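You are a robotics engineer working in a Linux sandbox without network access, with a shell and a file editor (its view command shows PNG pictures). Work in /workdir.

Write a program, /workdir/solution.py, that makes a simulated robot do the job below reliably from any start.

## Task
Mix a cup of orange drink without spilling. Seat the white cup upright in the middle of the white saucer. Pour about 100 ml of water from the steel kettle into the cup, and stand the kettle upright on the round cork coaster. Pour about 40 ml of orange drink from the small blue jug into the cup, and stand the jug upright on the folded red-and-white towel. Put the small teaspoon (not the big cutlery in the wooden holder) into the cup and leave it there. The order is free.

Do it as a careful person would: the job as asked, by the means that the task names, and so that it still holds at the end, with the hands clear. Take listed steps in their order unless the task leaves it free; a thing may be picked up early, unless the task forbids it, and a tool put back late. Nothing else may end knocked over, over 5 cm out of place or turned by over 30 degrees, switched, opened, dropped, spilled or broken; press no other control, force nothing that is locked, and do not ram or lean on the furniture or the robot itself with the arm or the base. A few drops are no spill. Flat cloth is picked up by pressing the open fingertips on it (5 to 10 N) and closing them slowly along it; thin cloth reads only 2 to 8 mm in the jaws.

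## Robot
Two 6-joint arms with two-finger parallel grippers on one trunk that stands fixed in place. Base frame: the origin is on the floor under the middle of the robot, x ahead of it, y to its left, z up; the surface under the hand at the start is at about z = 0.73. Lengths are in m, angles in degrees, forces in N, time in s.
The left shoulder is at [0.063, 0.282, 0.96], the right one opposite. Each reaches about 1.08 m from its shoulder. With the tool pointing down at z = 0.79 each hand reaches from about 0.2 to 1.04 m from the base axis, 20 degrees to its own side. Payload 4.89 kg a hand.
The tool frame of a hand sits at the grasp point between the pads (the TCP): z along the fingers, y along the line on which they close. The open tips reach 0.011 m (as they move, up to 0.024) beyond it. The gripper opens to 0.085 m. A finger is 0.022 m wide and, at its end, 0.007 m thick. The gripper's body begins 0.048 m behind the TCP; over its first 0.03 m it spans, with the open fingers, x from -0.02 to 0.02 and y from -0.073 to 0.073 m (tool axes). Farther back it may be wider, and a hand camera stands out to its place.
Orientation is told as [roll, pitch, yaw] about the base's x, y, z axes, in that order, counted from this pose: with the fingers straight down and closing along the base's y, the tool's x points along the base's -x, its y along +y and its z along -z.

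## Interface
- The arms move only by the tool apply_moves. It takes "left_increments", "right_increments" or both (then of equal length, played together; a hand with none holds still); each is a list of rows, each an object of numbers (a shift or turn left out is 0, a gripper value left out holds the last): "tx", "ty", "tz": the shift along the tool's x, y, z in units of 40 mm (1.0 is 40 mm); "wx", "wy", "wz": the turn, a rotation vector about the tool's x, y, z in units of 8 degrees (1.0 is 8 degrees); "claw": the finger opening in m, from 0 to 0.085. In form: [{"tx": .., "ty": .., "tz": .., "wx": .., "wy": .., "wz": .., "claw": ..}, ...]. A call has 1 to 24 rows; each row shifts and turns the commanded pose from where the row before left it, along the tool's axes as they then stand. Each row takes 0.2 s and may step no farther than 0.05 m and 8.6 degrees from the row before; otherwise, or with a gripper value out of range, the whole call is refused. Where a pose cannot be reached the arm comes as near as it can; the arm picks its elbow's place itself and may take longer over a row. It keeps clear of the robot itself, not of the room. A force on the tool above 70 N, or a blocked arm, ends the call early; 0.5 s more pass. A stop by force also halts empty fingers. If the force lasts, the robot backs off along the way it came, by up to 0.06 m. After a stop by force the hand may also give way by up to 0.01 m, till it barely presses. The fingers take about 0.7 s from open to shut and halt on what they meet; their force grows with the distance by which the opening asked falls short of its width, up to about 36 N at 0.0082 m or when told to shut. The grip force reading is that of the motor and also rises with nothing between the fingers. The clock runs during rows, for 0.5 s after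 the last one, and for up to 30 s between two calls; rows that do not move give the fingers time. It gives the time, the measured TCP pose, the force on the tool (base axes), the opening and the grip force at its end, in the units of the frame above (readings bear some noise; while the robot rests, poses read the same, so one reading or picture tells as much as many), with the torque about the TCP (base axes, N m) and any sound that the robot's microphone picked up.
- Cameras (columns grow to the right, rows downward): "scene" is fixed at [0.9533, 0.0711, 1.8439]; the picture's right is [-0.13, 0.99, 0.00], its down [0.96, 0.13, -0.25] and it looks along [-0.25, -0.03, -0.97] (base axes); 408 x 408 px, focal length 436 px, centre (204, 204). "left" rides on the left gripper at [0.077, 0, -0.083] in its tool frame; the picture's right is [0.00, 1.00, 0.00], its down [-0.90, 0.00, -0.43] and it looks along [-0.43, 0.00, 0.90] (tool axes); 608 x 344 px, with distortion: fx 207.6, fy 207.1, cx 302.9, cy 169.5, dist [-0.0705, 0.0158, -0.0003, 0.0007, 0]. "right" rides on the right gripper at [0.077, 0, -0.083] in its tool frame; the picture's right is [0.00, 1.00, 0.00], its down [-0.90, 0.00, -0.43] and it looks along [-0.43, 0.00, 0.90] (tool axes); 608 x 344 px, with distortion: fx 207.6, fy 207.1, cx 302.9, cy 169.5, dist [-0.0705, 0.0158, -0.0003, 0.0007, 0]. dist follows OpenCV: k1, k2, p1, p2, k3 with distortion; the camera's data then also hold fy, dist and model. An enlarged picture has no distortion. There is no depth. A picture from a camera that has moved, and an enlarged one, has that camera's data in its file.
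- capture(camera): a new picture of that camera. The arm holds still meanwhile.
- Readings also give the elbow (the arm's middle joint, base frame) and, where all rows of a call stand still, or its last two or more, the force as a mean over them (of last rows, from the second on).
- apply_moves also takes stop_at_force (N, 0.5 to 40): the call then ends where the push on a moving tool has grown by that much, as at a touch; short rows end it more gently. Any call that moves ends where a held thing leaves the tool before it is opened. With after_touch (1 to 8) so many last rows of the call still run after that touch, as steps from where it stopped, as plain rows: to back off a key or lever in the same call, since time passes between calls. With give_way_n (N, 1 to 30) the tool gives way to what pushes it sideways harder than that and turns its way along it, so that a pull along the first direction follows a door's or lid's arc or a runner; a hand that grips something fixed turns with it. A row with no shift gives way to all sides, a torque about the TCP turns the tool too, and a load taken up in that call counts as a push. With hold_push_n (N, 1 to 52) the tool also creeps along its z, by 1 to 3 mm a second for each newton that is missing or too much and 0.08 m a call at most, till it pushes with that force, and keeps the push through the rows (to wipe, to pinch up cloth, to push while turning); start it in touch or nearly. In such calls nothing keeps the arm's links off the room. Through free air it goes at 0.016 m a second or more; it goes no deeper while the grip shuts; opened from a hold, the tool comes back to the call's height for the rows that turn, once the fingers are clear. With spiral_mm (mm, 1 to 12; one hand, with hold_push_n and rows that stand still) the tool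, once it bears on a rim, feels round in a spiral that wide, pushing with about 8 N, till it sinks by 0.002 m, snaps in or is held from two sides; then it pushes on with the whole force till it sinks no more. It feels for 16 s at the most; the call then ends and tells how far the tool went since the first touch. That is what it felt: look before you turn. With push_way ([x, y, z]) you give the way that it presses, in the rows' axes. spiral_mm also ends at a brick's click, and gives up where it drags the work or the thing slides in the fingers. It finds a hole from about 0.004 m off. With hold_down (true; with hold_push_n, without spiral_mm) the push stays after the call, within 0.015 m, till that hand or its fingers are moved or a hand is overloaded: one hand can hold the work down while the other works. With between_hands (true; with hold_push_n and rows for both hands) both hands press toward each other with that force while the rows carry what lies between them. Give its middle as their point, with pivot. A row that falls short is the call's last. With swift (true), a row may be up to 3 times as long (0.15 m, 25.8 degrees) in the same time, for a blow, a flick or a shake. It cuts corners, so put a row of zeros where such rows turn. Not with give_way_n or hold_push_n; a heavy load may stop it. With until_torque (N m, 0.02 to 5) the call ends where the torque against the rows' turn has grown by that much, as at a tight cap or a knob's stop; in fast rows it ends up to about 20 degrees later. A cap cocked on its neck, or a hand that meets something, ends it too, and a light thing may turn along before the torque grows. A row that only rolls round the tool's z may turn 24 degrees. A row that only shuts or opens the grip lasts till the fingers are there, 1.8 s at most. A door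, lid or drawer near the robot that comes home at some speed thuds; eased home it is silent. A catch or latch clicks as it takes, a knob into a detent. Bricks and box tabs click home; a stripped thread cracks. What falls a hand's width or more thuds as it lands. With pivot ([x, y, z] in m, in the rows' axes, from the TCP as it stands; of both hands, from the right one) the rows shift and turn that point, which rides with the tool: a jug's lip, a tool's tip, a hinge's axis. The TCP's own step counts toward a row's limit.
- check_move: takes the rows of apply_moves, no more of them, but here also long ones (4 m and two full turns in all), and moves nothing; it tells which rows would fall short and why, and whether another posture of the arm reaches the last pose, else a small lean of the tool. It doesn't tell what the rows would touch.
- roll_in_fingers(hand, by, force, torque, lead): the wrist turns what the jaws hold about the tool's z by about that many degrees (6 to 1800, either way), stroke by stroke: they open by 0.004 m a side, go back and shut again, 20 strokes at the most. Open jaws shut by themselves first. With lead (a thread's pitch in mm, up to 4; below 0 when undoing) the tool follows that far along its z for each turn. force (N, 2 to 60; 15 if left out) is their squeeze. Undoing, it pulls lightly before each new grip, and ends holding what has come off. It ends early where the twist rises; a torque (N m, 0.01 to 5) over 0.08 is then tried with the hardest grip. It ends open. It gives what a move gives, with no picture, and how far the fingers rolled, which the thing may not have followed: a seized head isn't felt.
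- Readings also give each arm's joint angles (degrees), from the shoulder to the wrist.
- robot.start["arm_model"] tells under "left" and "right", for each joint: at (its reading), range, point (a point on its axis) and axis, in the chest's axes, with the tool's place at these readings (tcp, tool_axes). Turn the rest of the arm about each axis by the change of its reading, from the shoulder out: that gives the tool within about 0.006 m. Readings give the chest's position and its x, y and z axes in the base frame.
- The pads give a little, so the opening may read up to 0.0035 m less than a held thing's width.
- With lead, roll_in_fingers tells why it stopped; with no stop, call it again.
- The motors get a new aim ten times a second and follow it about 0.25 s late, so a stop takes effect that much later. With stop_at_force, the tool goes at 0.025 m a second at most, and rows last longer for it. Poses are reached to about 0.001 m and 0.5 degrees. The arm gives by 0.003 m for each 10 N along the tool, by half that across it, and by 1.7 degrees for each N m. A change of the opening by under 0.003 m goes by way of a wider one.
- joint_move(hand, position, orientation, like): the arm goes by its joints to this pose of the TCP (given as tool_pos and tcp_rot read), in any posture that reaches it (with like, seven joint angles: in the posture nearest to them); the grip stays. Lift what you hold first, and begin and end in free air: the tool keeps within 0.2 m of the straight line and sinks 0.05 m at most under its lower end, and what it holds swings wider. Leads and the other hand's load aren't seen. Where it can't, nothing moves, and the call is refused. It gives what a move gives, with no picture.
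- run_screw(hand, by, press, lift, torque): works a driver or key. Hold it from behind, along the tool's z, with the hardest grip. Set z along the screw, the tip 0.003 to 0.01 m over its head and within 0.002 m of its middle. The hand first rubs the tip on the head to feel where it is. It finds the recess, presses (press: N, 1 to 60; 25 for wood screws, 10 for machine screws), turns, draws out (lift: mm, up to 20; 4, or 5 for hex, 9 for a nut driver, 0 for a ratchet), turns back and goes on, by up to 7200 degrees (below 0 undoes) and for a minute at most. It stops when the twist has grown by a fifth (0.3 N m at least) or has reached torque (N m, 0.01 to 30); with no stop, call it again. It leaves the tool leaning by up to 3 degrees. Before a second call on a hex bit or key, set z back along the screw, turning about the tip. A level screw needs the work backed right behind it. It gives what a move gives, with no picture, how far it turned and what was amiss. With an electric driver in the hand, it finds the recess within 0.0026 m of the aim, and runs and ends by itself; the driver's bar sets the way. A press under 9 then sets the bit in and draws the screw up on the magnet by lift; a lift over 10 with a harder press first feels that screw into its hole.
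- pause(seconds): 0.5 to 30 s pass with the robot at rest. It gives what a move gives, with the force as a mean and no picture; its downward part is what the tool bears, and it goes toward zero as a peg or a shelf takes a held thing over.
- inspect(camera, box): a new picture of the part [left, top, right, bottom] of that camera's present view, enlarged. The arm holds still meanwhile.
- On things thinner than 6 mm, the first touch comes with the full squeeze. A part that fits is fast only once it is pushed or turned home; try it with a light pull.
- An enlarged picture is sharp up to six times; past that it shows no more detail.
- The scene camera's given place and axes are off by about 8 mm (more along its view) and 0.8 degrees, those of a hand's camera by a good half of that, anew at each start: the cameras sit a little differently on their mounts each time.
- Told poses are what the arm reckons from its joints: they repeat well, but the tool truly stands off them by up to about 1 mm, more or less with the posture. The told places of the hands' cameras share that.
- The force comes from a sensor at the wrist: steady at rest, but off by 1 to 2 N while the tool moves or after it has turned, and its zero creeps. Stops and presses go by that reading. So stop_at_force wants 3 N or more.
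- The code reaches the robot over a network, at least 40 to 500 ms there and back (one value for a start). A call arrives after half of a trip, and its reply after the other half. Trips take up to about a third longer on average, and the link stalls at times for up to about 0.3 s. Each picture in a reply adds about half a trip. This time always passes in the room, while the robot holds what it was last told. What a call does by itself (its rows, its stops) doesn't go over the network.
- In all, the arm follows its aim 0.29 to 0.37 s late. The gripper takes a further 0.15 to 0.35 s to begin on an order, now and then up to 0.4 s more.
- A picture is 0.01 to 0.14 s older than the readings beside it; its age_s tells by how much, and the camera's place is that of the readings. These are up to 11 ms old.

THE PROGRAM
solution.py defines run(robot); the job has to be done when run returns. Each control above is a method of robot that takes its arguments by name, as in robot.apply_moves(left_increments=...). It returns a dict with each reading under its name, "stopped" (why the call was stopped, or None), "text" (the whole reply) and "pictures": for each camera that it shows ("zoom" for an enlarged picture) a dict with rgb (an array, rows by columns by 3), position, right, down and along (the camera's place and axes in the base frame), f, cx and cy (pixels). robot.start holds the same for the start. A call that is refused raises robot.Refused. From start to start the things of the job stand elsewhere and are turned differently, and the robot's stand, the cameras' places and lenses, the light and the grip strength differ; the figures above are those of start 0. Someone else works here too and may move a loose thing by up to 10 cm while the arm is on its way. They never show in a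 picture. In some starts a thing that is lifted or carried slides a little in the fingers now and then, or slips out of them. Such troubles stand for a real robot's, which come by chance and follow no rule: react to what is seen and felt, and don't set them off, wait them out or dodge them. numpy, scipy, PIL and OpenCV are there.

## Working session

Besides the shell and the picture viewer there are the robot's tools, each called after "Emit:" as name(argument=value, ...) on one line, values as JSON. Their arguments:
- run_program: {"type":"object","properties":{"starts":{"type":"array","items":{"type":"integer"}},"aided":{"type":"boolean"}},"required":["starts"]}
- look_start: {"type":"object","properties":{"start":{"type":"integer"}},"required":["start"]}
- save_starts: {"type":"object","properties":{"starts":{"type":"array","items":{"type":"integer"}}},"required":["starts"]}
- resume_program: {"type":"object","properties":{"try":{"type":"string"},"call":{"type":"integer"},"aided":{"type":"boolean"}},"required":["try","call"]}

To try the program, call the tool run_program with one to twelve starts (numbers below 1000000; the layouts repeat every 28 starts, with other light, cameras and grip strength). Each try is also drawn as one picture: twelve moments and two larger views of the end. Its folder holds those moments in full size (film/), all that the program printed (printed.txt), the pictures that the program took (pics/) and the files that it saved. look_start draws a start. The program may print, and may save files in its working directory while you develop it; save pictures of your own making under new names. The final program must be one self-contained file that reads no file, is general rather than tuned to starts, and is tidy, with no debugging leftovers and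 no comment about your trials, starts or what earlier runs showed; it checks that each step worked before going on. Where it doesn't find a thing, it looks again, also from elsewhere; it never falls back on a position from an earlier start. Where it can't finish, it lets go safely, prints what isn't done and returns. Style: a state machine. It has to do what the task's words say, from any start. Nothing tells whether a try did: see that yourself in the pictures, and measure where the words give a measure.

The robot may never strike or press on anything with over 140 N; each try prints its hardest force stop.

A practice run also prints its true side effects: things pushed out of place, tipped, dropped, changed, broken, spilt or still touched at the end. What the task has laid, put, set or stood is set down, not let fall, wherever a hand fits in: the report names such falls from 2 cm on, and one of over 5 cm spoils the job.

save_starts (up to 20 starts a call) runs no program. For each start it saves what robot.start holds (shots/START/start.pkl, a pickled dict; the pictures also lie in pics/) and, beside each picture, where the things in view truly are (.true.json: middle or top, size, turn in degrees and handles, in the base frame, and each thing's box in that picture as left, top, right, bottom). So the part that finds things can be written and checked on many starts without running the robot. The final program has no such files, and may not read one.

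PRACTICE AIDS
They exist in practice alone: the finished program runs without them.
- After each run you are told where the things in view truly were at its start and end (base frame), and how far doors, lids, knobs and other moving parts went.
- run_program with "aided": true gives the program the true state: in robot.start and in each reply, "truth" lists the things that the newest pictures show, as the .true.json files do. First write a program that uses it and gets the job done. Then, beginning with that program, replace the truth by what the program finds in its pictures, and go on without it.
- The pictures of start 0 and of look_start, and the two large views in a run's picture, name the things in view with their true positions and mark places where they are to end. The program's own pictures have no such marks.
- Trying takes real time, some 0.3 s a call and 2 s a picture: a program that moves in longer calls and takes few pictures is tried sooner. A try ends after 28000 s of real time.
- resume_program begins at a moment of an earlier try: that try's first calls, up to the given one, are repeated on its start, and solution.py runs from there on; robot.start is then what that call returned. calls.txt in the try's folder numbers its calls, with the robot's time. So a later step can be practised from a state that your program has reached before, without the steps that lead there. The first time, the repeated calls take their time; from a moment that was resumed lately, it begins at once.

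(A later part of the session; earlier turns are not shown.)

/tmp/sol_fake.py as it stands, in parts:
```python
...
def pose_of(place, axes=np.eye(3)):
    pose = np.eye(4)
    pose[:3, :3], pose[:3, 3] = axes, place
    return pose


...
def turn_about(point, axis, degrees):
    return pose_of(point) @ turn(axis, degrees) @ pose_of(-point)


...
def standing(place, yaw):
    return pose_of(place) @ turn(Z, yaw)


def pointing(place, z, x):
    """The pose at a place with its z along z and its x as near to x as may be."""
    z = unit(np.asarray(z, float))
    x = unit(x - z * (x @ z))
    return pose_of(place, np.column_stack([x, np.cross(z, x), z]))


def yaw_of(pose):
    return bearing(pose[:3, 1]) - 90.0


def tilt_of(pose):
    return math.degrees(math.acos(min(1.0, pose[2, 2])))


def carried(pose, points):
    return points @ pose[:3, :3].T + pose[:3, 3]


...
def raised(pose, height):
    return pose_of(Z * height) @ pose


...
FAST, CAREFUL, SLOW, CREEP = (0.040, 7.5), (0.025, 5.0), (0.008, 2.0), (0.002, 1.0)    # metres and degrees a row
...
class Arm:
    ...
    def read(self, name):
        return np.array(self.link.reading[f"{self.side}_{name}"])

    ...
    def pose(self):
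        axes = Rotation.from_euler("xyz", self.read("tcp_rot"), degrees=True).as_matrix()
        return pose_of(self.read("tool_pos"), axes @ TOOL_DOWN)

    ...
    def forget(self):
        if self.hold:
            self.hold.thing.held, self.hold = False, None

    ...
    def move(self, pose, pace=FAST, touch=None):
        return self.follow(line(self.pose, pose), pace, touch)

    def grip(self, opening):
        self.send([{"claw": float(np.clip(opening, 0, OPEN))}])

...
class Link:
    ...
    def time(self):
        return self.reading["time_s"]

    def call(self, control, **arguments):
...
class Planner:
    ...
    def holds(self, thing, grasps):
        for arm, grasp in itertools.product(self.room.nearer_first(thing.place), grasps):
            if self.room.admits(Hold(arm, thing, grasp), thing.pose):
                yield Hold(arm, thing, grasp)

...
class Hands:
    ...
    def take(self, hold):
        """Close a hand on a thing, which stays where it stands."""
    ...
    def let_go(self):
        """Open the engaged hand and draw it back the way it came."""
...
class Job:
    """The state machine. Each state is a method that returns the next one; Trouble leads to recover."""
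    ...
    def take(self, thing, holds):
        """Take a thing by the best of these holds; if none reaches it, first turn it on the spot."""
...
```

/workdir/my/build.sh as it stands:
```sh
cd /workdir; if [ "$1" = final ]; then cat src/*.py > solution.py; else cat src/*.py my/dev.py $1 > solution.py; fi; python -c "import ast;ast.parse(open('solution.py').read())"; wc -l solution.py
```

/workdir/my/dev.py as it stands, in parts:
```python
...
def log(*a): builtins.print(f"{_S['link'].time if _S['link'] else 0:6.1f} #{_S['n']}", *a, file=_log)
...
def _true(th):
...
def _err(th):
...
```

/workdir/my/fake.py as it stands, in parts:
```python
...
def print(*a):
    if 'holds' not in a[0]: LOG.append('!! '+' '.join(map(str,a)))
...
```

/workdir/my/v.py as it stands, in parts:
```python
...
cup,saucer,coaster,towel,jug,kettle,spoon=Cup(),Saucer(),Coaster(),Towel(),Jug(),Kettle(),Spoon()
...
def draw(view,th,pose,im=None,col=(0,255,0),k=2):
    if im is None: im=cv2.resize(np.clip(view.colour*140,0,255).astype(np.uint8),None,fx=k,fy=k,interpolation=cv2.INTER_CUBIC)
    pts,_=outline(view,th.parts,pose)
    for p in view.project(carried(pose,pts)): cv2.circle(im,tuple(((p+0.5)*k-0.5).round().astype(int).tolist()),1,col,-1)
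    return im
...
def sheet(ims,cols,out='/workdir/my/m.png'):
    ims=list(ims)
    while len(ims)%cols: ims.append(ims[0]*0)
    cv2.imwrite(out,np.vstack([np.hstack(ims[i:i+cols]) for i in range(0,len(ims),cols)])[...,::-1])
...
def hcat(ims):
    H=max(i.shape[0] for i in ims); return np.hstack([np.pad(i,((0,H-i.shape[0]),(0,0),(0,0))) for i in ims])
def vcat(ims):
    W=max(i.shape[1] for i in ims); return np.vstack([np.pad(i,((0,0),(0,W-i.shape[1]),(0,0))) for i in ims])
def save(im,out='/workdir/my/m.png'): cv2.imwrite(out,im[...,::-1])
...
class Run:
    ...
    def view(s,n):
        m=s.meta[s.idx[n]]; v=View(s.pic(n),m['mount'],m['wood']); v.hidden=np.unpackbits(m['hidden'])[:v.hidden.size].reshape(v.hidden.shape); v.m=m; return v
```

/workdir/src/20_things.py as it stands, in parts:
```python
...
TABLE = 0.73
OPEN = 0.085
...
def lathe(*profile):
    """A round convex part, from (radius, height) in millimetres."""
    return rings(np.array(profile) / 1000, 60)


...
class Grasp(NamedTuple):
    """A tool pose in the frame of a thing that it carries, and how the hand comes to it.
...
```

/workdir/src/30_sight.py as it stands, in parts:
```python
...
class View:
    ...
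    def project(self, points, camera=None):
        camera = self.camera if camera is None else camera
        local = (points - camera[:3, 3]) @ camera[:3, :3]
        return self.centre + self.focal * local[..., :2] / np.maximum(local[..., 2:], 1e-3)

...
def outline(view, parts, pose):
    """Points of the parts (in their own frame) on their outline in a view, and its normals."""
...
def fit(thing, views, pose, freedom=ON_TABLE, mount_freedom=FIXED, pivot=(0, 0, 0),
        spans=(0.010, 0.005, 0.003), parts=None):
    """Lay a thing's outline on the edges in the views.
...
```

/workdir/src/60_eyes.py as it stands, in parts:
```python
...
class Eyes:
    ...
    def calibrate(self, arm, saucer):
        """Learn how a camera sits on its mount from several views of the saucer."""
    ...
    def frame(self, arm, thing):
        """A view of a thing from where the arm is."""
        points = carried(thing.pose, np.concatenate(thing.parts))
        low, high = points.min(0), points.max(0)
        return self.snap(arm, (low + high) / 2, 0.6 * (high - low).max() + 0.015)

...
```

```bash
cd /workdir; for s in 4 10 15 22; do echo == $s; cut -c1-190 runs/018_start$s/log.txt | grep -v "glance\|calibrate"; done; tail -32 runs/018_start22/calls.txt | head -26
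```

```text
== 4
  30.3 #14 take left w0.0061 F[0.3 0.1 0. ] z[-0.06  -0.103 -0.993] cup [0.626 0.291 0.73 ] y-175 t0.0 err[0 1 0] dy-1.0 true_t0.0
  30.3 #15 OWN closed 0.0061 [0.3 0.1 0. ] cup [0.626 0.291 0.73 ] y-175 t0.0 err[0 1 0] dy-1.0 true_t0.0
  33.0 #17 OWN lifted 0.0061 [-0.1  0.  -2.4] cup [0.625 0.291 0.764] y-175 t0.1 err[0 2 0] dy-0.9 true_t0.0
  38.4 #19 STOP stopped in row 13 (left hand): the force on the tool changed by as much as was asked; the commanded pose now lies on the row's line, as far along as the tool got [[-0.4, 0.1,
  38.4 #19 lower touch True dz [ 1.094 -0.266  0.325] F[-0.4  0.1 -1.4] w0.0061 cup [0.627 0.29  0.73 ] y-175 t0.3 err[0 2 0] dy-1.4 true_t0.0
  43.0 #23 OWN slid0.008 0.0061 [ 0.3 -0.5 -0.6] cup [0.626 0.291 0.738] y-175 t0.0 err[-1  1  8] dy-1.0 true_t0.0
  48.4 #27 OWN slid0.016 0.0055 [ 0.  -0.4 -0.1] cup [0.626 0.291 0.746] y-175 t0.0 err[-2 -1 16] dy-1.0 true_t0.0
  53.7 #31 OWN slid0.028 0.0055 [-0.1 -0.3 -0.3] cup [0.626 0.291 0.758] y-175 t0.0 err[-2 -1 28] dy-1.0 true_t0.0
  72.2 #38 take left w0.0705 F[-0.3 -0.3  0.7] z[-0.305 -0.    -0.952] jug [0.49  0.003 0.73 ] y-152 t0.0 err[-1  0  0] dy0.0 true_t0.0
  72.2 #39 OWN closed 0.0705 [-0.3 -0.3  0.7] jug [0.49  0.003 0.73 ] y-152 t0.0 err[-1  0  0] dy0.0 true_t0.0
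  74.8 #41 OWN lifted 0.0705 [-0.1  0.5 -3.3] jug [0.49  0.003 0.766] y-152 t0.1 err[-1  0  1] dy-0.0 true_t0.0
  80.7 #43 OWN tilted 0.0705 [ 0.5  1.2 -4. ] jug [0.49  0.003 0.791] y-152 t40.1 err[-2  0  2] dy0.8 true_t40.0
  86.6 #45 OWN back 0.0705 [ 0.4  0.2 -3.3] jug [0.49  0.004 0.765] y-152 t0.2 err[-1 -1  1] dy0.1 true_t0.0
  92.1 #47 STOP stopped in row 13 (left hand): the force on the tool changed by as much as was asked; the commanded pose now lies on the row's line, as far along as the tool got [[0.1, -0.2,
  92.1 #47 lower touch True dz [0.499 0.153 0.5  ] F[ 0.1 -0.2 -3.6] w0.0705 jug [0.491 0.003 0.731] y-152 t0.1 err[-1  0  1] dy0.1 true_t0.0
  97.4 #51 OWN slid0.008 0.0676 [ 0.4  0.2 -0.8] jug [0.49  0.003 0.738] y-152 t0.0 err[-1  0  8] dy0.0 true_t0.0
 102.9 #55 OWN slid0.016 0.0644 [ 0.2 -0.2 -0.5] jug [0.49  0.003 0.746] y-152 t0.0 err[-1  0 16] dy0.0 true_t0.0
 108.6 #59 OWN slid0.028 0.0616 [-0.2  0.5  1.9] jug [0.49  0.003 0.758] y-152 t0.0 err[-1  0 28] dy0.0 true_t0.0
== 10
  30.3 #14 take left w0.006 F[0.  0.7 0.7] z[-0.06  -0.103 -0.993] cup [0.672 0.35  0.73 ] y-102 t0.0 err[-2  1  0] dy-1.0 true_t0.0
  30.3 #15 OWN closed 0.006 [0.  0.7 0.7] cup [0.672 0.35  0.73 ] y-102 t0.0 err[-2  1  0] dy-1.0 true_t0.0
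  32.7 #17 OWN lifted 0.006 [ 0.3  0.1 -2.3] cup [0.672 0.35  0.764] y-102 t0.3 err[-1  1 -1] dy-0.9 true_t0.0
  38.2 #19 STOP stopped in row 15 (left hand): the force on the tool changed by as much as was asked; the commanded pose now lies on the row's line, as far along as the tool got [[0.2, 0.4, 
  38.2 #19 lower touch True dz [-0.525  0.864  0.027] F[ 0.2  0.4 -0.1] w0.006 cup [0.672 0.351 0.73 ] y-102 t0.3 err[-1  1  0] dy-0.9 true_t0.0
  43.0 #23 OWN slid0.008 0.006 [ 0.4  0.2 -1.7] cup [0.672 0.35  0.738] y-102 t0.0 err[0 0 8] dy-2.0 true_t0.0
  48.1 #27 OWN slid0.016 0.0056 [ 1.  -0.4 -1.2] cup [0.672 0.35  0.746] y-102 t0.0 err[ 1 -1 16] dy-2.0 true_t0.0
  53.2 #31 OWN slid0.028 0.0056 [ 1.2 -0.2 -1.3] cup [0.672 0.35  0.758] y-102 t0.0 err[ 2 -2 28] dy-2.0 true_t0.0
  91.4 #48 take right w0.07 F[-0.2 -0.3 -0.3] z[-0.305 -0.    -0.952] jug [ 0.615 -0.014  0.73 ] y-131 t0.0 err[-2 -2  0] dy0.0 true_t0.0
  91.4 #49 OWN closed 0.07 [-0.2 -0.3 -0.3] jug [ 0.615 -0.014  0.73 ] y-131 t0.0 err[-2 -2  0] dy0.0 true_t0.0
  94.0 #51 OWN lifted 0.07 [-0.4 -0.3 -3.8] jug [ 0.616 -0.014  0.765] y-131 t0.1 err[-1 -2  0] dy0.0 true_t0.0
  99.6 #53 OWN tilted 0.07 [-0.8 -1.1 -5. ] jug [ 0.615 -0.014  0.79 ] y-131 t40.1 err[-1 -2  2] dy-0.1 true_t40.0
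 105.3 #55 OWN back 0.07 [-0.5  0.2 -3.2] jug [ 0.615 -0.015  0.765] y-131 t0.3 err[-1 -2  0] dy-0.0 true_t0.0
 110.8 #57 STOP stopped in row 15 (right hand): the force on the tool changed by as much as was asked; the commanded pose now lies on the row's line, as far along as the tool got [[-2.5, 0.6
 110.8 #57 lower touch True dz [0.65  0.772 0.2  ] F[ 0.   0.  -2.2] w0.07 jug [ 0.616 -0.014  0.73 ] y-131 t0.2 err[-1 -2  0] dy0.0 true_t0.0
 116.1 #61 OWN slid0.008 0.0672 [ 0.6 -0.3 -0.5] jug [ 0.615 -0.014  0.738] y-131 t0.0 err[-2 -2  8] dy0.0 true_t0.0
 121.9 #65 OWN slid0.016 0.0639 [ 0.1 -0.1 -0.1] jug [ 0.615 -0.014  0.746] y-131 t0.0 err[-2 -2 16] dy0.0 true_t0.0
 127.4 #69 OWN slid0.028 0.0615 [ 0.2 -0.6  0. ] jug [ 0.615 -0.014  0.758] y-131 t0.0 err[-3 -2 28] dy0.0 true_t0.0
== 15
  30.7 #14 take left w0.0059 F[-0.3  0.3  0.3] z[-0.06  -0.103 -0.993] cup [0.602 0.229 0.73 ] y-90 t0.0 err[-2  0  0] dy-1.0 true_t0.0
  30.7 #15 OWN closed 0.0059 [-0.3  0.3  0.3] cup [0.602 0.229 0.73 ] y-90 t0.0 err[-2  0  0] dy-1.0 true_t0.0
  33.3 #17 OWN lifted 0.0059 [ 0.  -0.1 -2.3] cup [0.602 0.228 0.765] y-90 t0.2 err[-2  0  0] dy-1.0 true_t1.0
  38.9 #19 STOP stopped in row 14 (left hand): the force on the tool changed by as much as was asked; the commanded pose now lies on the row's line, as far along as the tool got [[0.2, 0.0, 
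  38.9 #19 lower touch True dz [-0.084  0.195  0.225] F[ 0.2  0.  -1.9] w0.0059 cup [0.602 0.229 0.73 ] y-90 t0.4 err[-2  0  0] dy-1.0 true_t0.0
  43.5 #23 OWN slid0.008 0.0059 [ 0.8 -0.4 -0.3] cup [0.602 0.229 0.738] y-90 t0.0 err[-1  0  8] dy-1.0 true_t0.0
  48.7 #27 OWN slid0.016 0.0055 [0.8 0.7 0. ] cup [0.602 0.229 0.746] y-90 t0.0 err[-1 -1 16] dy-2.0 true_t0.0
  53.9 #31 OWN slid0.028 0.0055 [ 0.8  0.  -0.5] cup [0.602 0.229 0.758] y-90 t0.0 err[ 1 -2 28] dy-2.0 true_t0.0
  76.4 #39 take left w0.07 F[-1.5 -0.1 -0.1] z[-0.305 -0.    -0.952] jug [0.587 0.05  0.73 ] y-72 t0.0 err[-1 -1  0] dy0.0 true_t0.0
  76.4 #40 OWN closed 0.07 [-1.5 -0.1 -0.1] jug [0.587 0.05  0.73 ] y-72 t0.0 err[-1 -1  0] dy0.0 true_t0.0
  79.0 #42 OWN lifted 0.07 [ 0.1  0.1 -3.9] jug [0.586 0.05  0.764] y-72 t0.1 err[-1 -1  0] dy-0.0 true_t0.0
  84.8 #44 OWN tilted 0.07 [ 0.8  1.4 -2.8] jug [0.587 0.05  0.79 ] y-72 t39.9 err[-1  0  1] dy0.0 true_t40.0
  90.4 #46 OWN back 0.07 [ 0.2  0.5 -3.8] jug [0.587 0.049 0.766] y-72 t0.5 err[-1 -2  0] dy-0.1 true_t1.0
  96.2 #48 STOP stopped in row 13 (left hand): the force on the tool changed by as much as was asked; the commanded pose now lies on the row's line, as far along as the tool got [[-0.2, -0.2
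  96.2 #48 lower touch True dz [-0.365 -0.008  3.5  ] F[-0.2 -0.2 -3.3] w0.0689 jug [0.587 0.05  0.733] y-72 t0.1 err[-1 -2  3] dy-0.1 true_t0.0
 101.9 #52 OWN slid0.008 0.0656 [-0.2  0.1 -0.5] jug [0.587 0.05  0.738] y-72 t0.0 err[-1 -2  8] dy0.0 true_t0.0
 107.7 #56 OWN slid0.016 0.0631 [ 0.4  0.5 -0.6] jug [0.587 0.05  0.746] y-72 t0.0 err[-1 -2 16] dy0.0 true_t0.0
 113.4 #60 OWN slid0.028 0.062 [ 0.2  0.3 -0.3] jug [0.587 0.05  0.758] y-72 t0.0 err[-1 -2 28] dy0.0 true_t0.0
== 22
  27.9 #14 take left w0.0061 F[ 0.5 -0.7  0.6] z[-0.06  -0.103 -0.993] cup [0.584 0.094 0.73 ] y147 t0.0 err[1 1 0] dy-2.0 true_t0.0
  27.9 #15 OWN closed 0.0061 [ 0.5 -0.7  0.6] cup [0.584 0.094 0.73 ] y147 t0.0 err[1 1 0] dy-2.0 true_t0.0
  30.3 #17 OWN lifted 0.0055 [-0.7 -0.1 -2.4] cup [0.584 0.094 0.765] y147 t0.2 err[ 0  0 13] dy-1.9 true_t2.0
  33.9 #19 STOP stopped in row 6 (left hand): the force on the tool changed by as much as was asked; the commanded pose now lies on the row's line, as far along as the tool got [[0.0, 0.0, -
  33.9 #19 lower touch True dz [ 0.101  0.309 14.075] F[ 0.   0.  -2.3] w0.0055 cup [0.584 0.094 0.744] y147 t0.2 err[ 0  0 14] dy-1.3 true_t2.0
  38.4 #23 OWN slid0.008 0.0052 [-0.5 -0.5 -0.4] cup [0.584 0.094 0.738] y147 t0.0 err[-1  0  8] dy-4.0 true_t1.0
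  43.3 #27 OWN slid0.016 0.0052 [ 0.1 -0.4 -0.6] cup [0.584 0.094 0.746] y147 t0.0 err[-2 -1 16] dy-4.0 true_t0.0
  48.2 #31 OWN slid0.028 0.0 [-0.4 -0.1 -0.6] cup [0.584 0.094 0.758] y147 t0.0 err[-2 -1 28] dy-4.0 true_t0.0
  85.8 #48 take right w0.0699 F[ 0.   0.9 -0.1] z[-0.305 -0.    -0.952] jug [ 0.365 -0.006  0.73 ] y-33 t0.0 err[ 2 -1  0] dy0.0 true_t0.0
  85.8 #49 OWN closed 0.0699 [ 0.   0.9 -0.1] jug [ 0.365 -0.006  0.73 ] y-33 t0.0 err[ 2 -1  0] dy0.0 true_t0.0
  88.1 #51 OWN lifted 0.0699 [ 0.2  0.2 -3.7] jug [ 0.365 -0.006  0.765] y-33 t0.1 err[ 2 -1  0] dy0.0 true_t0.0
  93.7 #53 OWN tilted 0.0615 [ 0.1  0.9 -2.8] jug [ 0.366 -0.005  0.789] y-33 t39.9 err[-17   5   9] dy4.8 true_t11.0
  99.0 #55 OWN back 0.0615 [0.1 0.  6.2] jug [ 0.367 -0.006  0.769] y-33 t0.2 err[ 28 -25  70] dy5.2 true_t25.0
 100.4 #56 STOP stopped in row 3 (right hand): the force on the tool changed by as much as was asked; the commanded pose now lies on the row's line, as far along as the tool got [[0.7, 0.2, 
 100.4 #56 lower touch True dz [ 1.788  0.113 38.699] F[ 0.6  0.2 -3.3] w0.0615 jug [ 0.367 -0.006  0.769] y-33 t0.3 err[ 28 -25  70] dy5.1 true_t25.0
 105.1 #60 OWN slid0.008 0.0 [ 0.5 -0.5 -0.2] jug [ 0.365 -0.006  0.738] y-33 t0.0 err[-241  228  739] dy66.0 true_t76.0
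 110.6 #64 OWN slid0.016 0.0 [ 0.   0.  -0.2] jug [ 0.365 -0.006  0.746] y-33 t0.0 err[-241  228  747] dy66.0 true_t76.0
 116.2 #68 OWN slid0.028 0.0 [0.1 0.2 0. ] jug [ 0.365 -0.006  0.758] y-33 t0.0 err[-241  228  759] dy66.0 true_t76.0
39 67.8 s inspect
40 72.3 s apply_moves
41 72.4 s inspect
42 74.5 s apply_moves
43 74.6 s inspect
44 75.8 s apply_moves
45 79.0 s apply_moves
46 79.1 s inspect
47 83.5 s apply_moves
48 85.8 s apply_moves
49 85.9 s inspect
50 88.1 s apply_moves
51 88.2 s inspect
52 93.7 s apply_moves
53 93.8 s inspect
54 99.0 s apply_moves
55 99.2 s inspect
56 100.4 s apply_moves
57 101.8 s apply_moves
58 103.2 s apply_moves
59 105.1 s apply_moves
60 105.2 s inspect
61 107.1 s apply_moves
62 108.7 s apply_moves
63 110.6 s apply_moves
64 110.7 s inspect
```

View /workdir/runs/018_start22/film.png

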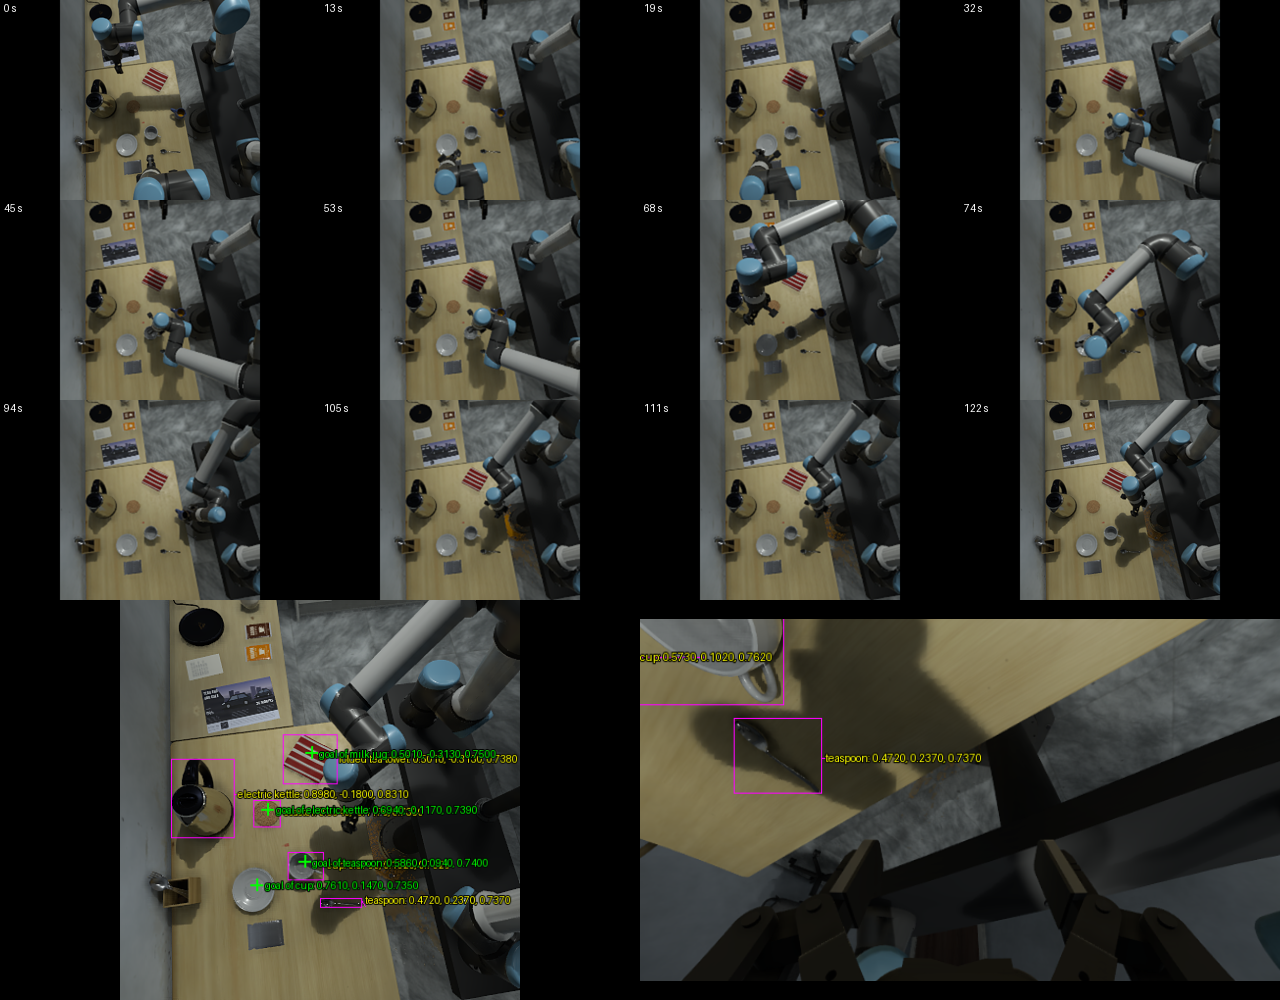

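```bash
cd /workdir; cat > /tmp/a.py <<'E'
exec(open('/workdir/my/v.py').read())
ims=[]
for d,n,th in (('018_start22',49,jug),('018_start22',53,jug),('018_start22',55,jug),('018_start4',59,jug),('018_start15',44,jug),('018_start10',65,jug),('018_start22',17,cup),('018_start4',15,cup),('018_start10',31,cup)):
    r=Run(d); v=r.view(n); P=v.m['true'][th.name]
    im=cv2.resize(np.clip(v.colour**0.7*170,0,255).astype(np.uint8),None,fx=2,fy=2,interpolation=cv2.INTER_CUBIC)
    im=draw(v,th,v.m['poses'][th.name][0],im); im=draw(v,th,P,im,(255,0,0))
    h=cv2.resize(v.hidden,None,fx=2,fy=2); cs,_=cv2.findContours(h,cv2.RETR_LIST,cv2.CHAIN_APPROX_NONE); cv2.drawContours(im,cs,-1,(255,255,0),2)
    print(v.colour.shape,v.focal)
    ims.append(cv2.resize(im,(500,int(500*im.shape[0]/im.shape[1])),interpolation=cv2.INTER_AREA))
save(vcat([hcat(ims[i:i+3]) for i in (0,3,6)]))
E
python /tmp/a.py
```

```text
(346, 608, 3) 236.8
(346, 608, 3) 248.5
(346, 608, 3) 236.8
(346, 608, 3) 231.7
(346, 608, 3) 247.9
(346, 608, 3) 243.0
(346, 608, 3) 271.6
(346, 608, 3) 283.0
(346, 608, 3) 277.3
```

View /workdir/my/m.png

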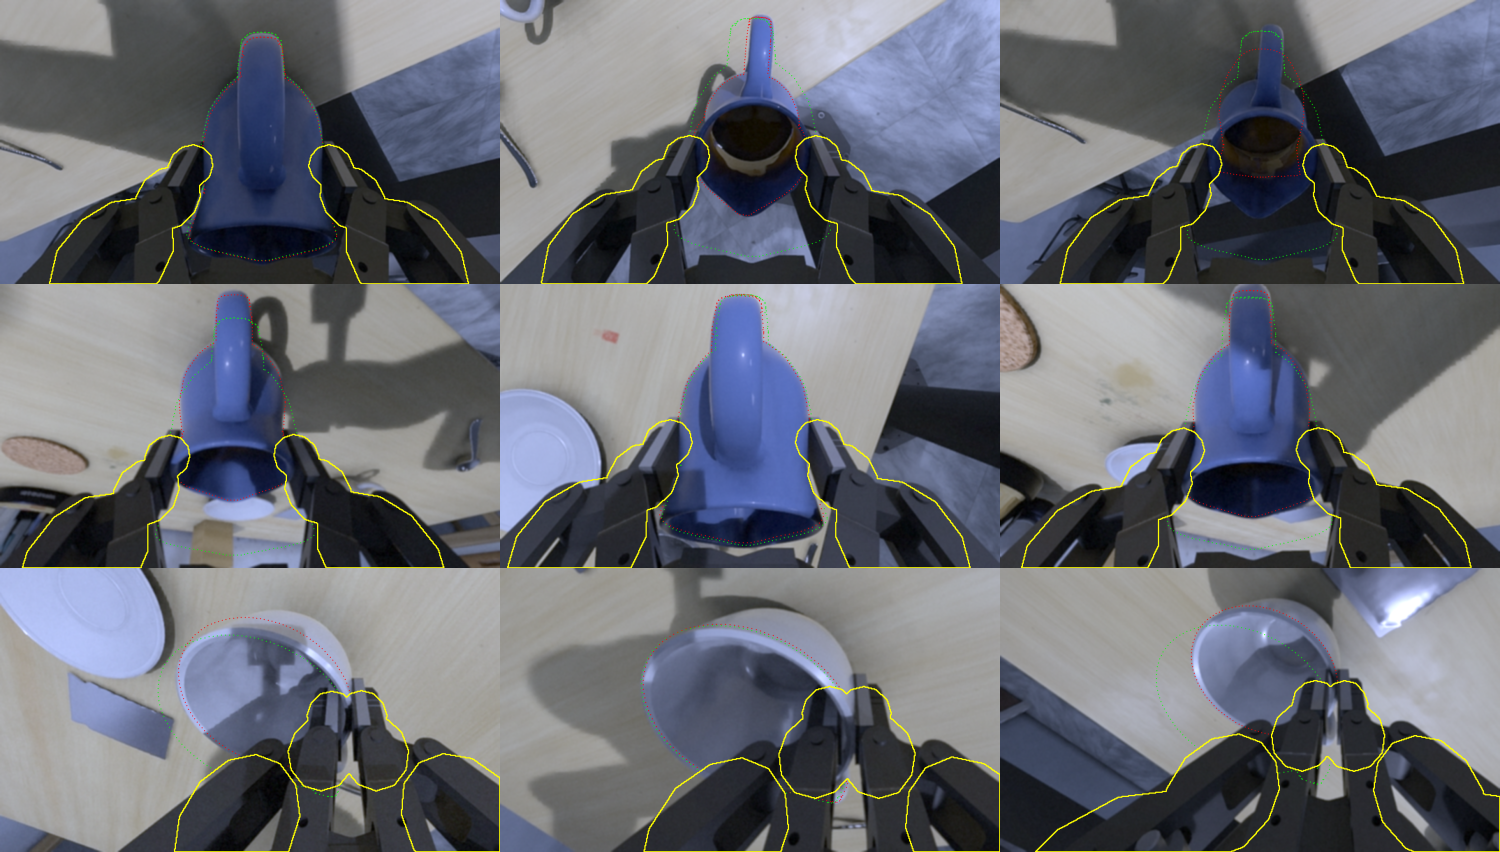

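```bash
cd /workdir; cat > my/t_own.py <<'E'
exec(open('/workdir/my/v.py').read())
import re
cup.near=[lathe((25,0),(33.5,10),(39,20),(42,30),(43.5,40),(44.7,50),(46.4,63),(45,64))]
PLAY={'cup':(0.004,0.004,0.008,5,5,5),'jug':(0.005,0.001,0.008,1,8,3)}
def track(th,v,P,g):
    pivot=g[:3,3]; axis=g[:3,1]; best,bp,k=0.4,None,0
    for drop,swing in sorted(itertools.product((0,0.01,0.02,0.03,0.04),(0,15,-15,30,-30)),key=lambda s:s[0]*1000+abs(s[1])):
        k+=1
        p,_,sh=fit(th,[v],P@turn_about(pivot,axis,swing)@pose_of(-Z*drop),PLAY[th.name],pivot=pivot,spans=(0.012,0.006,0.003,0.002),parts=getattr(th,'near',None))
        if sh>best: best,bp=sh+0.02,p
        if best>0.9: break
    return best,bp,k
ims=[]
for d in sys.argv[1:]:
    r=Run(d); out=[]
    for m in re.finditer(r'#(\d+) OWN (\S+) .* (cup|jug) ',open(r.d+'/log.txt').read()):
        n=int(m[1]); th=cup if m[3]=='cup' else jug; v=r.view(n); P=v.m['poses'][th.name][0]; T=v.m['true'][th.name]
        if T[2,3]<0.5: continue
        g=np.linalg.inv(P)@v.m['tools'][v.m['side']]; t=time.time(); sh,p,k=track(th,v,P,g)
        print(d,n,m[2],th.name,f'{sh:.2f} k{k} {time.time()-t:.1f}s',None if p is None else ((p-T)[:3,3]*1000).round(),None if p is None else f'tilt {tilt_of(p):.1f} true {tilt_of(T):.1f}')
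        if p is not None and ('22' in d or sh<0.8):
            im=cv2.resize(np.clip(v.colour**0.7*170,0,255).astype(np.uint8),None,fx=2,fy=2,interpolation=cv2.INTER_CUBIC)
            for q in v.project(carried(p,outline(v,getattr(th,'near',th.parts),p)[0])): cv2.circle(im,tuple((q*2+.5).round().astype(int).tolist()),2,(0,255,0),-1)
            ims.append(cv2.resize(im[:,250:950],(300,300),interpolation=cv2.INTER_AREA))
sheet(ims[:20],5)
E
python my/t_own.py 018_start22 018_start4 018_start10 018_start15
```

```text
018_start22 15 closed cup 0.91 k1 0.1s [-0. -1.  2.] tilt 0.3 true 0.0
018_start22 17 lifted cup 0.98 k1 0.1s [-0. -2.  3.] tilt 2.3 true 2.0
018_start22 23 slid0.008 cup 0.88 k25 4.5s [-0. -1.  3.] tilt 1.0 true 1.0
018_start22 27 slid0.016 cup 0.90 k25 3.5s [-1. -0.  2.] tilt 0.6 true 0.0
018_start22 31 slid0.028 cup 0.96 k6 1.1s [-2. -2.  3.] tilt 1.3 true 0.0
018_start22 49 closed jug 0.82 k25 4.4s [ 3. -2.  2.] tilt 1.3 true 0.0
018_start22 51 lifted jug 0.81 k25 5.8s [ 3. -2.  2.] tilt 1.1 true 0.0
018_start22 53 tilted jug 0.75 k25 4.5s [ 2. -0.  0.] tilt 11.6 true 11.0
018_start22 55 back jug 0.89 k25 4.4s [-32.  23.  18.] tilt 23.7 true 25.0
018_start4 15 closed cup 0.92 k2 0.2s [-0.  0.  2.] tilt 1.1 true 0.0
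018_start4 17 lifted cup 0.89 k25 4.1s [-0.  0.  2.] tilt 0.7 true 0.0
018_start4 23 slid0.008 cup 0.94 k5 0.5s [-0.  0.  2.] tilt 0.7 true 0.0
018_start4 27 slid0.016 cup 0.89 k25 3.4s [-1. -1.  2.] tilt 0.2 true 0.0
018_start4 31 slid0.028 cup 0.91 k10 1.7s [-0.  0.  2.] tilt 0.8 true 0.0
018_start4 39 closed jug 0.75 k25 5.1s [-4. -2.  4.] tilt 3.1 true 0.0
018_start4 41 lifted jug 0.71 k25 5.0s [-4. -2.  4.] tilt 2.0 true 0.0
018_start4 43 tilted jug 0.79 k25 4.7s [-1. -1.  4.] tilt 40.0 true 40.0
018_start4 45 back jug 0.68 k25 4.7s [-3. -2.  3.] tilt 1.2 true 0.0
018_start4 51 slid0.008 jug 0.80 k25 4.4s [-4. -1.  3.] tilt 1.2 true 0.0
018_start4 55 slid0.016 jug 0.77 k25 4.1s [2. 2. 2.] tilt 3.1 true 0.0
018_start4 59 slid0.028 jug 0.89 k25 4.1s [ 3. -1.  1.] tilt 2.6 true 0.0
018_start10 15 closed cup 0.85 k25 3.1s [-3.  1. -1.] tilt 3.7 true 0.0
018_start10 17 lifted cup 0.87 k25 3.6s [-4.  0. -2.] tilt 2.9 true 0.0
018_start10 23 slid0.008 cup 0.91 k1 0.1s [-0. -0.  1.] tilt 0.8 true 0.0
018_start10 27 slid0.016 cup 0.87 k25 3.9s [ 1. -1.  2.] tilt 0.5 true 0.0
018_start10 31 slid0.028 cup 0.80 k25 3.2s [ 2. -1.  2.] tilt 0.6 true 0.0
018_start10 49 closed jug 0.73 k25 4.6s [-3. -2.  3.] tilt 0.5 true 0.0
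018_start10 51 lifted jug 0.74 k25 4.5s [-1. -1.  2.] tilt 1.2 true 0.0
018_start10 53 tilted jug 0.74 k25 4.4s [-1. -1.  5.] tilt 41.2 true 40.0
018_start10 55 back jug 0.76 k25 5.7s [-4. -3.  3.] tilt 3.0 true 0.0
018_start10 61 slid0.008 jug 0.79 k25 6.2s [-2. -1.  3.] tilt 0.7 true 0.0
018_start10 65 slid0.016 jug 0.82 k25 4.7s [-1. -2.  3.] tilt 0.4 true 0.0
018_start10 69 slid0.028 jug 0.90 k15 2.9s [-2. -1.  1.] tilt 0.2 true 0.0
018_start15 15 closed cup 0.91 k2 0.1s [-4.  0. -0.] tilt 3.2 true 0.0
018_start15 17 lifted cup 0.86 k25 3.0s [-2.  0.  0.] tilt 0.2 true 1.0
018_start15 23 slid0.008 cup 0.93 k18 2.4s [-2.  1.  0.] tilt 1.7 true 0.0
018_start15 27 slid0.016 cup 0.88 k25 3.3s [-2.  0.  0.] tilt 1.8 true 0.0
018_start15 31 slid0.028 cup 0.80 k25 4.0s [-0. -0.  2.] tilt 0.4 true 0.0
018_start15 40 closed jug 0.68 k25 4.4s [ 1. -3.  3.] tilt 1.1 true 0.0
018_start15 42 lifted jug 0.66 k25 4.8s [0. 0. 1.] tilt 1.0 true 0.0
018_start15 44 tilted jug 0.78 k25 4.5s [-1.  0.  3.] tilt 40.9 true 40.0
018_start15 46 back jug 0.69 k25 5.2s [-1.  0.  1.] tilt 0.8 true 1.0
018_start15 52 slid0.008 jug 0.76 k25 4.0s [-3.  1.  1.] tilt 2.4 true 0.0
018_start15 56 slid0.016 jug 0.76 k25 3.9s [-2.  1.  1.] tilt 2.0 true 0.0
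018_start15 60 slid0.028 jug 0.87 k25 4.4s [-0. -1.  1.] tilt 0.5 true 0.0
```

View /workdir/my/m.png

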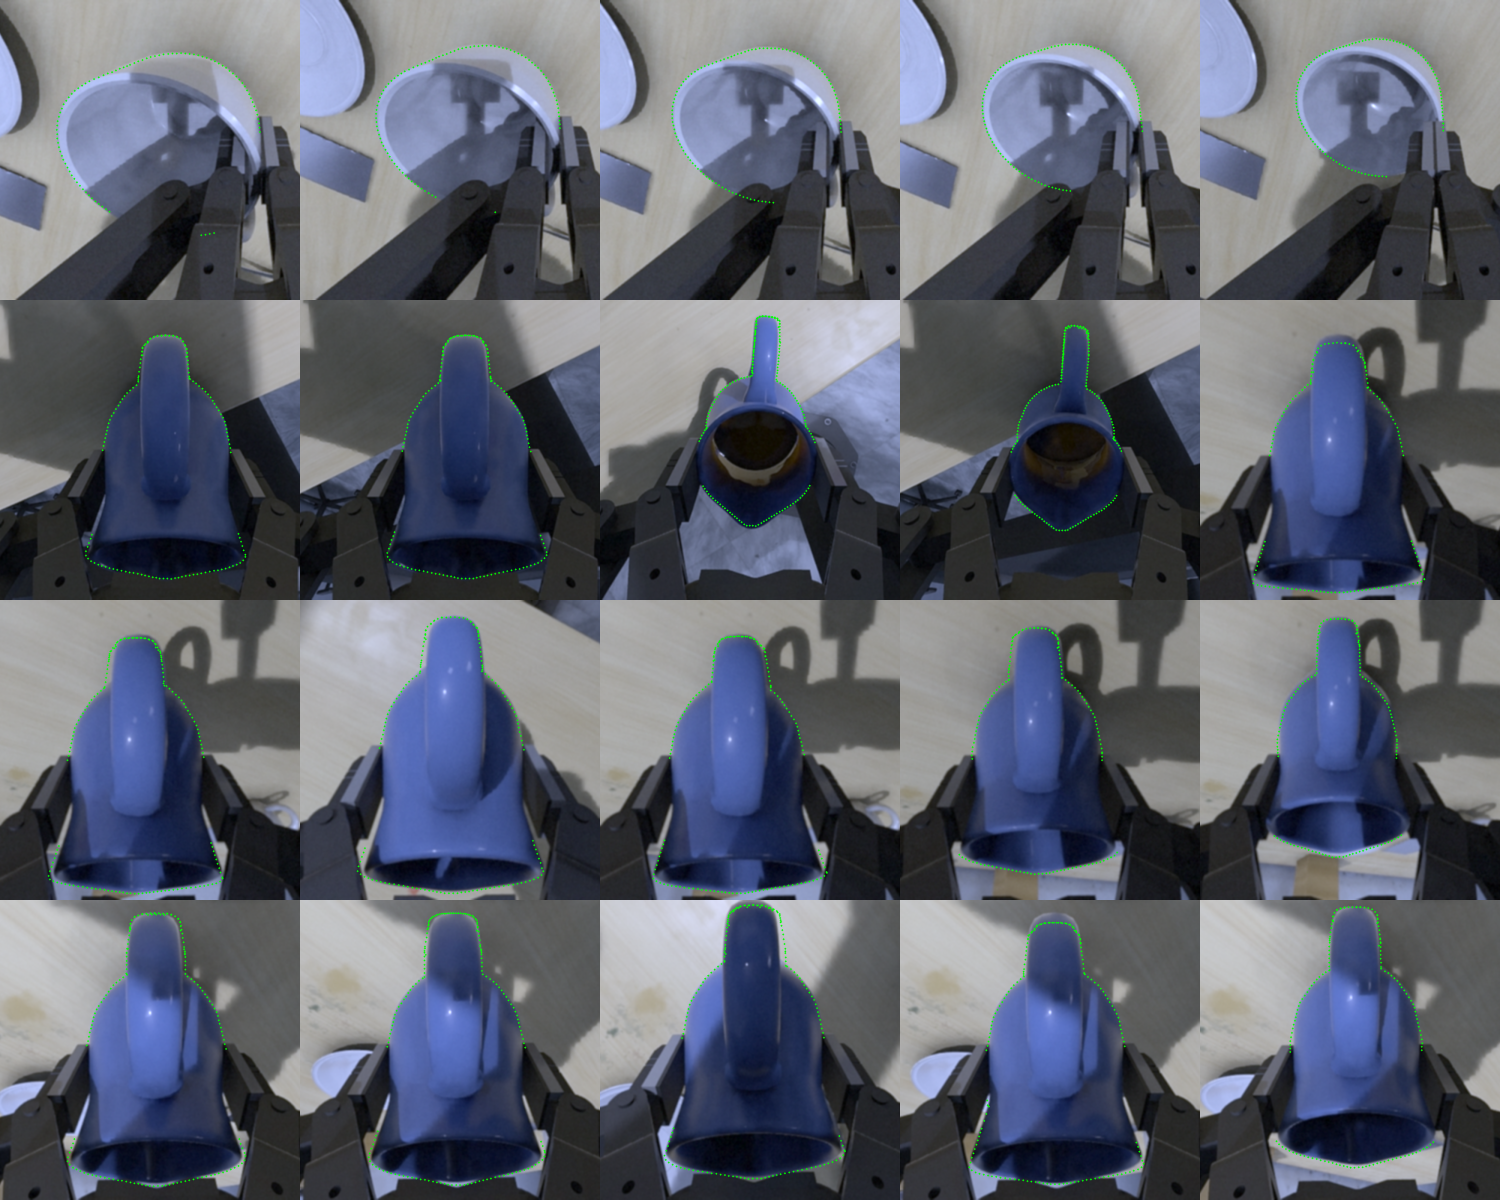

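```bash
cd /workdir; cat > my/x_deep.py <<'E'

def run(robot):
    _S['t0'] = _time.time()
    for t in robot.start.get('truth') or []: _S['truth'][t['name']] = t
    j = Job(robot); _S['link'] = j.link
    try:
        for t in j.room.things:
            P = _true(t)
            if P is not None: t.pose = standing((*P[:2, 3], TABLE), yaw_of(P))
        j.room.floor = TABLE; j.room.wall = 1.04; th = j.jug
        G = lambda lean, z: Grasp(pointing(z * Z, -Z - lean * X, X), OPEN, 0.085)
        hold = next(j.planner.holds(th, [G(0, 0.062)])); arm = hold.arm
        j.eyes.calibrate(arm, j.cup.support)
        j.hands.take(hold); O = th.pose; arm.forget()
        for lean, z in ((0, .062), (0, .059), (0, .056), (0, .053), (0, 0.05), (0.16, .062), (0.16, 0.059), (0.16, 0.056), (0.32, 0.062)):
            arm.grip(OPEN); arm.move(raised(arm.pose, 0.01), SLOW); t = arm.move(O @ G(lean, z).pose, CREEP, touch=6); F0 = arm.read('ft_force'); arm.grip(0)
            j.link.call('pause', seconds=0.5); j.eyes.frame(arm, th)
            log('OWN', f'l{lean}z{z}', t, F0, arm.opening, arm.read('ft_force'), (arm.pose[2, 3] - TABLE) * 1000, _err(th))
        j.hands.let_go()
    except Exception:
        log(traceback.format_exc())
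    finally:
        pickle.dump(_S['views'], open('views.pkl', 'wb'))
E
bash my/build.sh my/x_deep.py
```

```text
1779 solution.py
```

Emit:
run_program(starts=[5], aided=true)

```text
start 5: the program ran to its end; ended at 120 s after 71 calls; force stops 0; side effects: none; picture: runs/019_start5/film.png
truly, at the start (base frame, m): cup middle [0.569, 0.165, 0.762], turned -90.0 degrees; saucer top [0.727, 0.157, 0.735], turned 87.0 degrees; electric kettle middle [0.914, -0.149, 0.831], turned 110.0 degrees; coaster middle [0.668, -0.121, 0.733], turned 117.0 degrees; milk jug middle [0.568, 0.028, 0.78], turned 24.0 degrees; folded tea towel middle [0.575, -0.34, 0.738], turned 70.0 degrees; teaspoon middle [0.496, 0.265, 0.737], turned 180.0 degrees; kettle switch middle [0.894, -0.096, 0.929], turned to -0.0 degrees (shut 0.0, open 14.0); kettle lid middle [0.925, -0.182, 0.924], turned to -0.0 degrees (shut 0.0, open 82.0); saucer middle [0.727, 0.157, 0.741], turned 87.0 degrees; silver sachet middle [0.787, 0.298, 0.733]
truly, at the end (base frame, m): cup middle [0.569, 0.165, 0.762], turned -90.0 degrees; saucer top [0.727, 0.157, 0.735], turned 87.0 degrees; electric kettle middle [0.914, -0.149, 0.831], turned 110.0 degrees; coaster middle [0.668, -0.121, 0.733], turned 117.0 degrees; milk jug middle [0.568, 0.028, 0.78], turned 25.0 degrees; folded tea towel middle [0.575, -0.34, 0.738], turned 70.0 degrees; teaspoon middle [0.496, 0.265, 0.737], turned 180.0 degrees; saucer middle [0.727, 0.157, 0.741], turned 87.0 degrees; kettle switch middle [0.894, -0.096, 0.929], turned to -0.0 degrees (shut 0.0, open 14.0); silver sachet middle [0.787, 0.298, 0.733]; kettle lid middle [0.925, -0.182, 0.924], turned to -0.0 degrees (shut 0.0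, open 82.0); wooden cutlery holder middle [0.988, 0.16, 0.776], turned -91.0 degrees
truly, parts that move: kettle switch turns from 0 (shut) to 14 (open) degrees: -0 at the start, -0 to -0 on the way, -0 at the end; kettle lid turns from 0 (shut) to 82 (open) degrees: -0 at the start, -0 to -0 on the way, -0 at the end
```

```bash
cd /workdir; d=$(ls runs | tail -1); echo $d; cut -c1-200 runs/$d/log.txt; cat > /tmp/a.py <<'E'
exec(open('/workdir/my/v.py').read())
import re
r=Run(sys.argv[1]); ims=[]
for m in re.finditer(r'#(\d+) OWN',open(r.d+'/log.txt').read()):
    v=r.view(int(m[1])); im=cv2.resize(np.clip(v.colour**0.6*190,0,255).astype(np.uint8),None,fx=2,fy=2,interpolation=cv2.INTER_CUBIC)
    ims.append(cv2.resize(draw(v,jug,v.m['true']['jug'],im)[:,200:1000],(460,400),interpolation=cv2.INTER_AREA))
sheet(ims,3)
E
python /tmp/a.py $d
```

```text
019_start5
  15.8 #9 calibrate left 1.0 [ 4.005  0.578 12.417] saucer [0.727 0.156 0.73 ] y86 t0.0 err[ 0 -1 -6]
  24.6 #13 glance True 0.84 jug [0.55 0.02 0.73] y24 t0.0 err[0 0 0] dy0.0 true_t0.0
  31.0 #15 take left w0.0708 F[-1.6 -1.6  0.7] z[-0. -0. -1.] jug [0.55 0.02 0.73] y24 t0.0 err[ 0 -1  0] dy0.0 true_t0.0
  39.2 #21 OWN l0z0.062 False [ 0.  -0.5  0.1] 0.0708 [-0.6  0.   2.9] 62.699999999999974 jug [0.55 0.02 0.73] y24 t0.0 err[0 0 0] dy0.0 true_t0.0
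  48.0 #27 OWN l0z0.059 False [0.3 0.4 1.5] 0.0728 [-0.8  1.3  5.7] 61.00000000000006 jug [0.55 0.02 0.73] y24 t0.0 err[0 0 0] dy0.0 true_t0.0
  57.5 #33 OWN l0z0.056 False [0.6 0.  0.6] 0.0753 [-1.2  1.1 10.1] 59.30000000000002 jug [0.55 0.02 0.73] y24 t0.0 err[0 0 0] dy0.0 true_t0.0
  67.2 #39 OWN l0z0.053 False [ 0.1 -1.1  1.7] 0.0784 [-2.5  1.4 12.9] 58.20000000000003 jug [0.55 0.02 0.73] y24 t0.0 err[0 0 0] dy0.0 true_t0.0
  73.8 #42 STOP stopped in row 9 (left hand): the force on the tool changed by as much as was asked; the commanded pose now lies on the row's line, as far along as the tool got [[-1.4, 0.2, 0.8], [0.2
  77.0 #45 OWN l0z0.05 True [-1.4  0.2  0.8] 0.0792 [-1.5 -0.5 10.1] 57.20000000000003 jug [0.55 0.02 0.73] y24 t0.0 err[0 0 0] dy0.0 true_t0.0
  86.8 #51 OWN l0.16z0.062 False [0.8 0.  1.5] 0.0711 [ 0.7 -0.4  0.7] 62.699999999999974 jug [0.55 0.02 0.73] y24 t0.0 err[ 0 -1  0] dy0.0 true_t0.0
  95.5 #57 OWN l0.16z0.059 False [0.  0.1 0.5] 0.0717 [-3.5  2.3  5.1] 61.40000000000001 jug [0.55 0.02 0.73] y24 t0.0 err[0 0 0] dy-1.0 true_t0.0
 104.8 #63 OWN l0.16z0.056 False [-0.3  0.7  0.6] 0.0725 [ 0.9  1.3 10.4] 60.59999999999999 jug [0.55 0.02 0.73] y24 t0.0 err[0 1 0] dy-1.0 true_t0.0
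 114.9 #69 OWN l0.32z0.062 False [ 1.  -0.3  0.9] 0.0717 [ 0.3 -0.1  1.3] 61.90000000000006 jug [0.55 0.02 0.73] y24 t0.0 err[0 1 0] dy-1.0 true_t0.0
```

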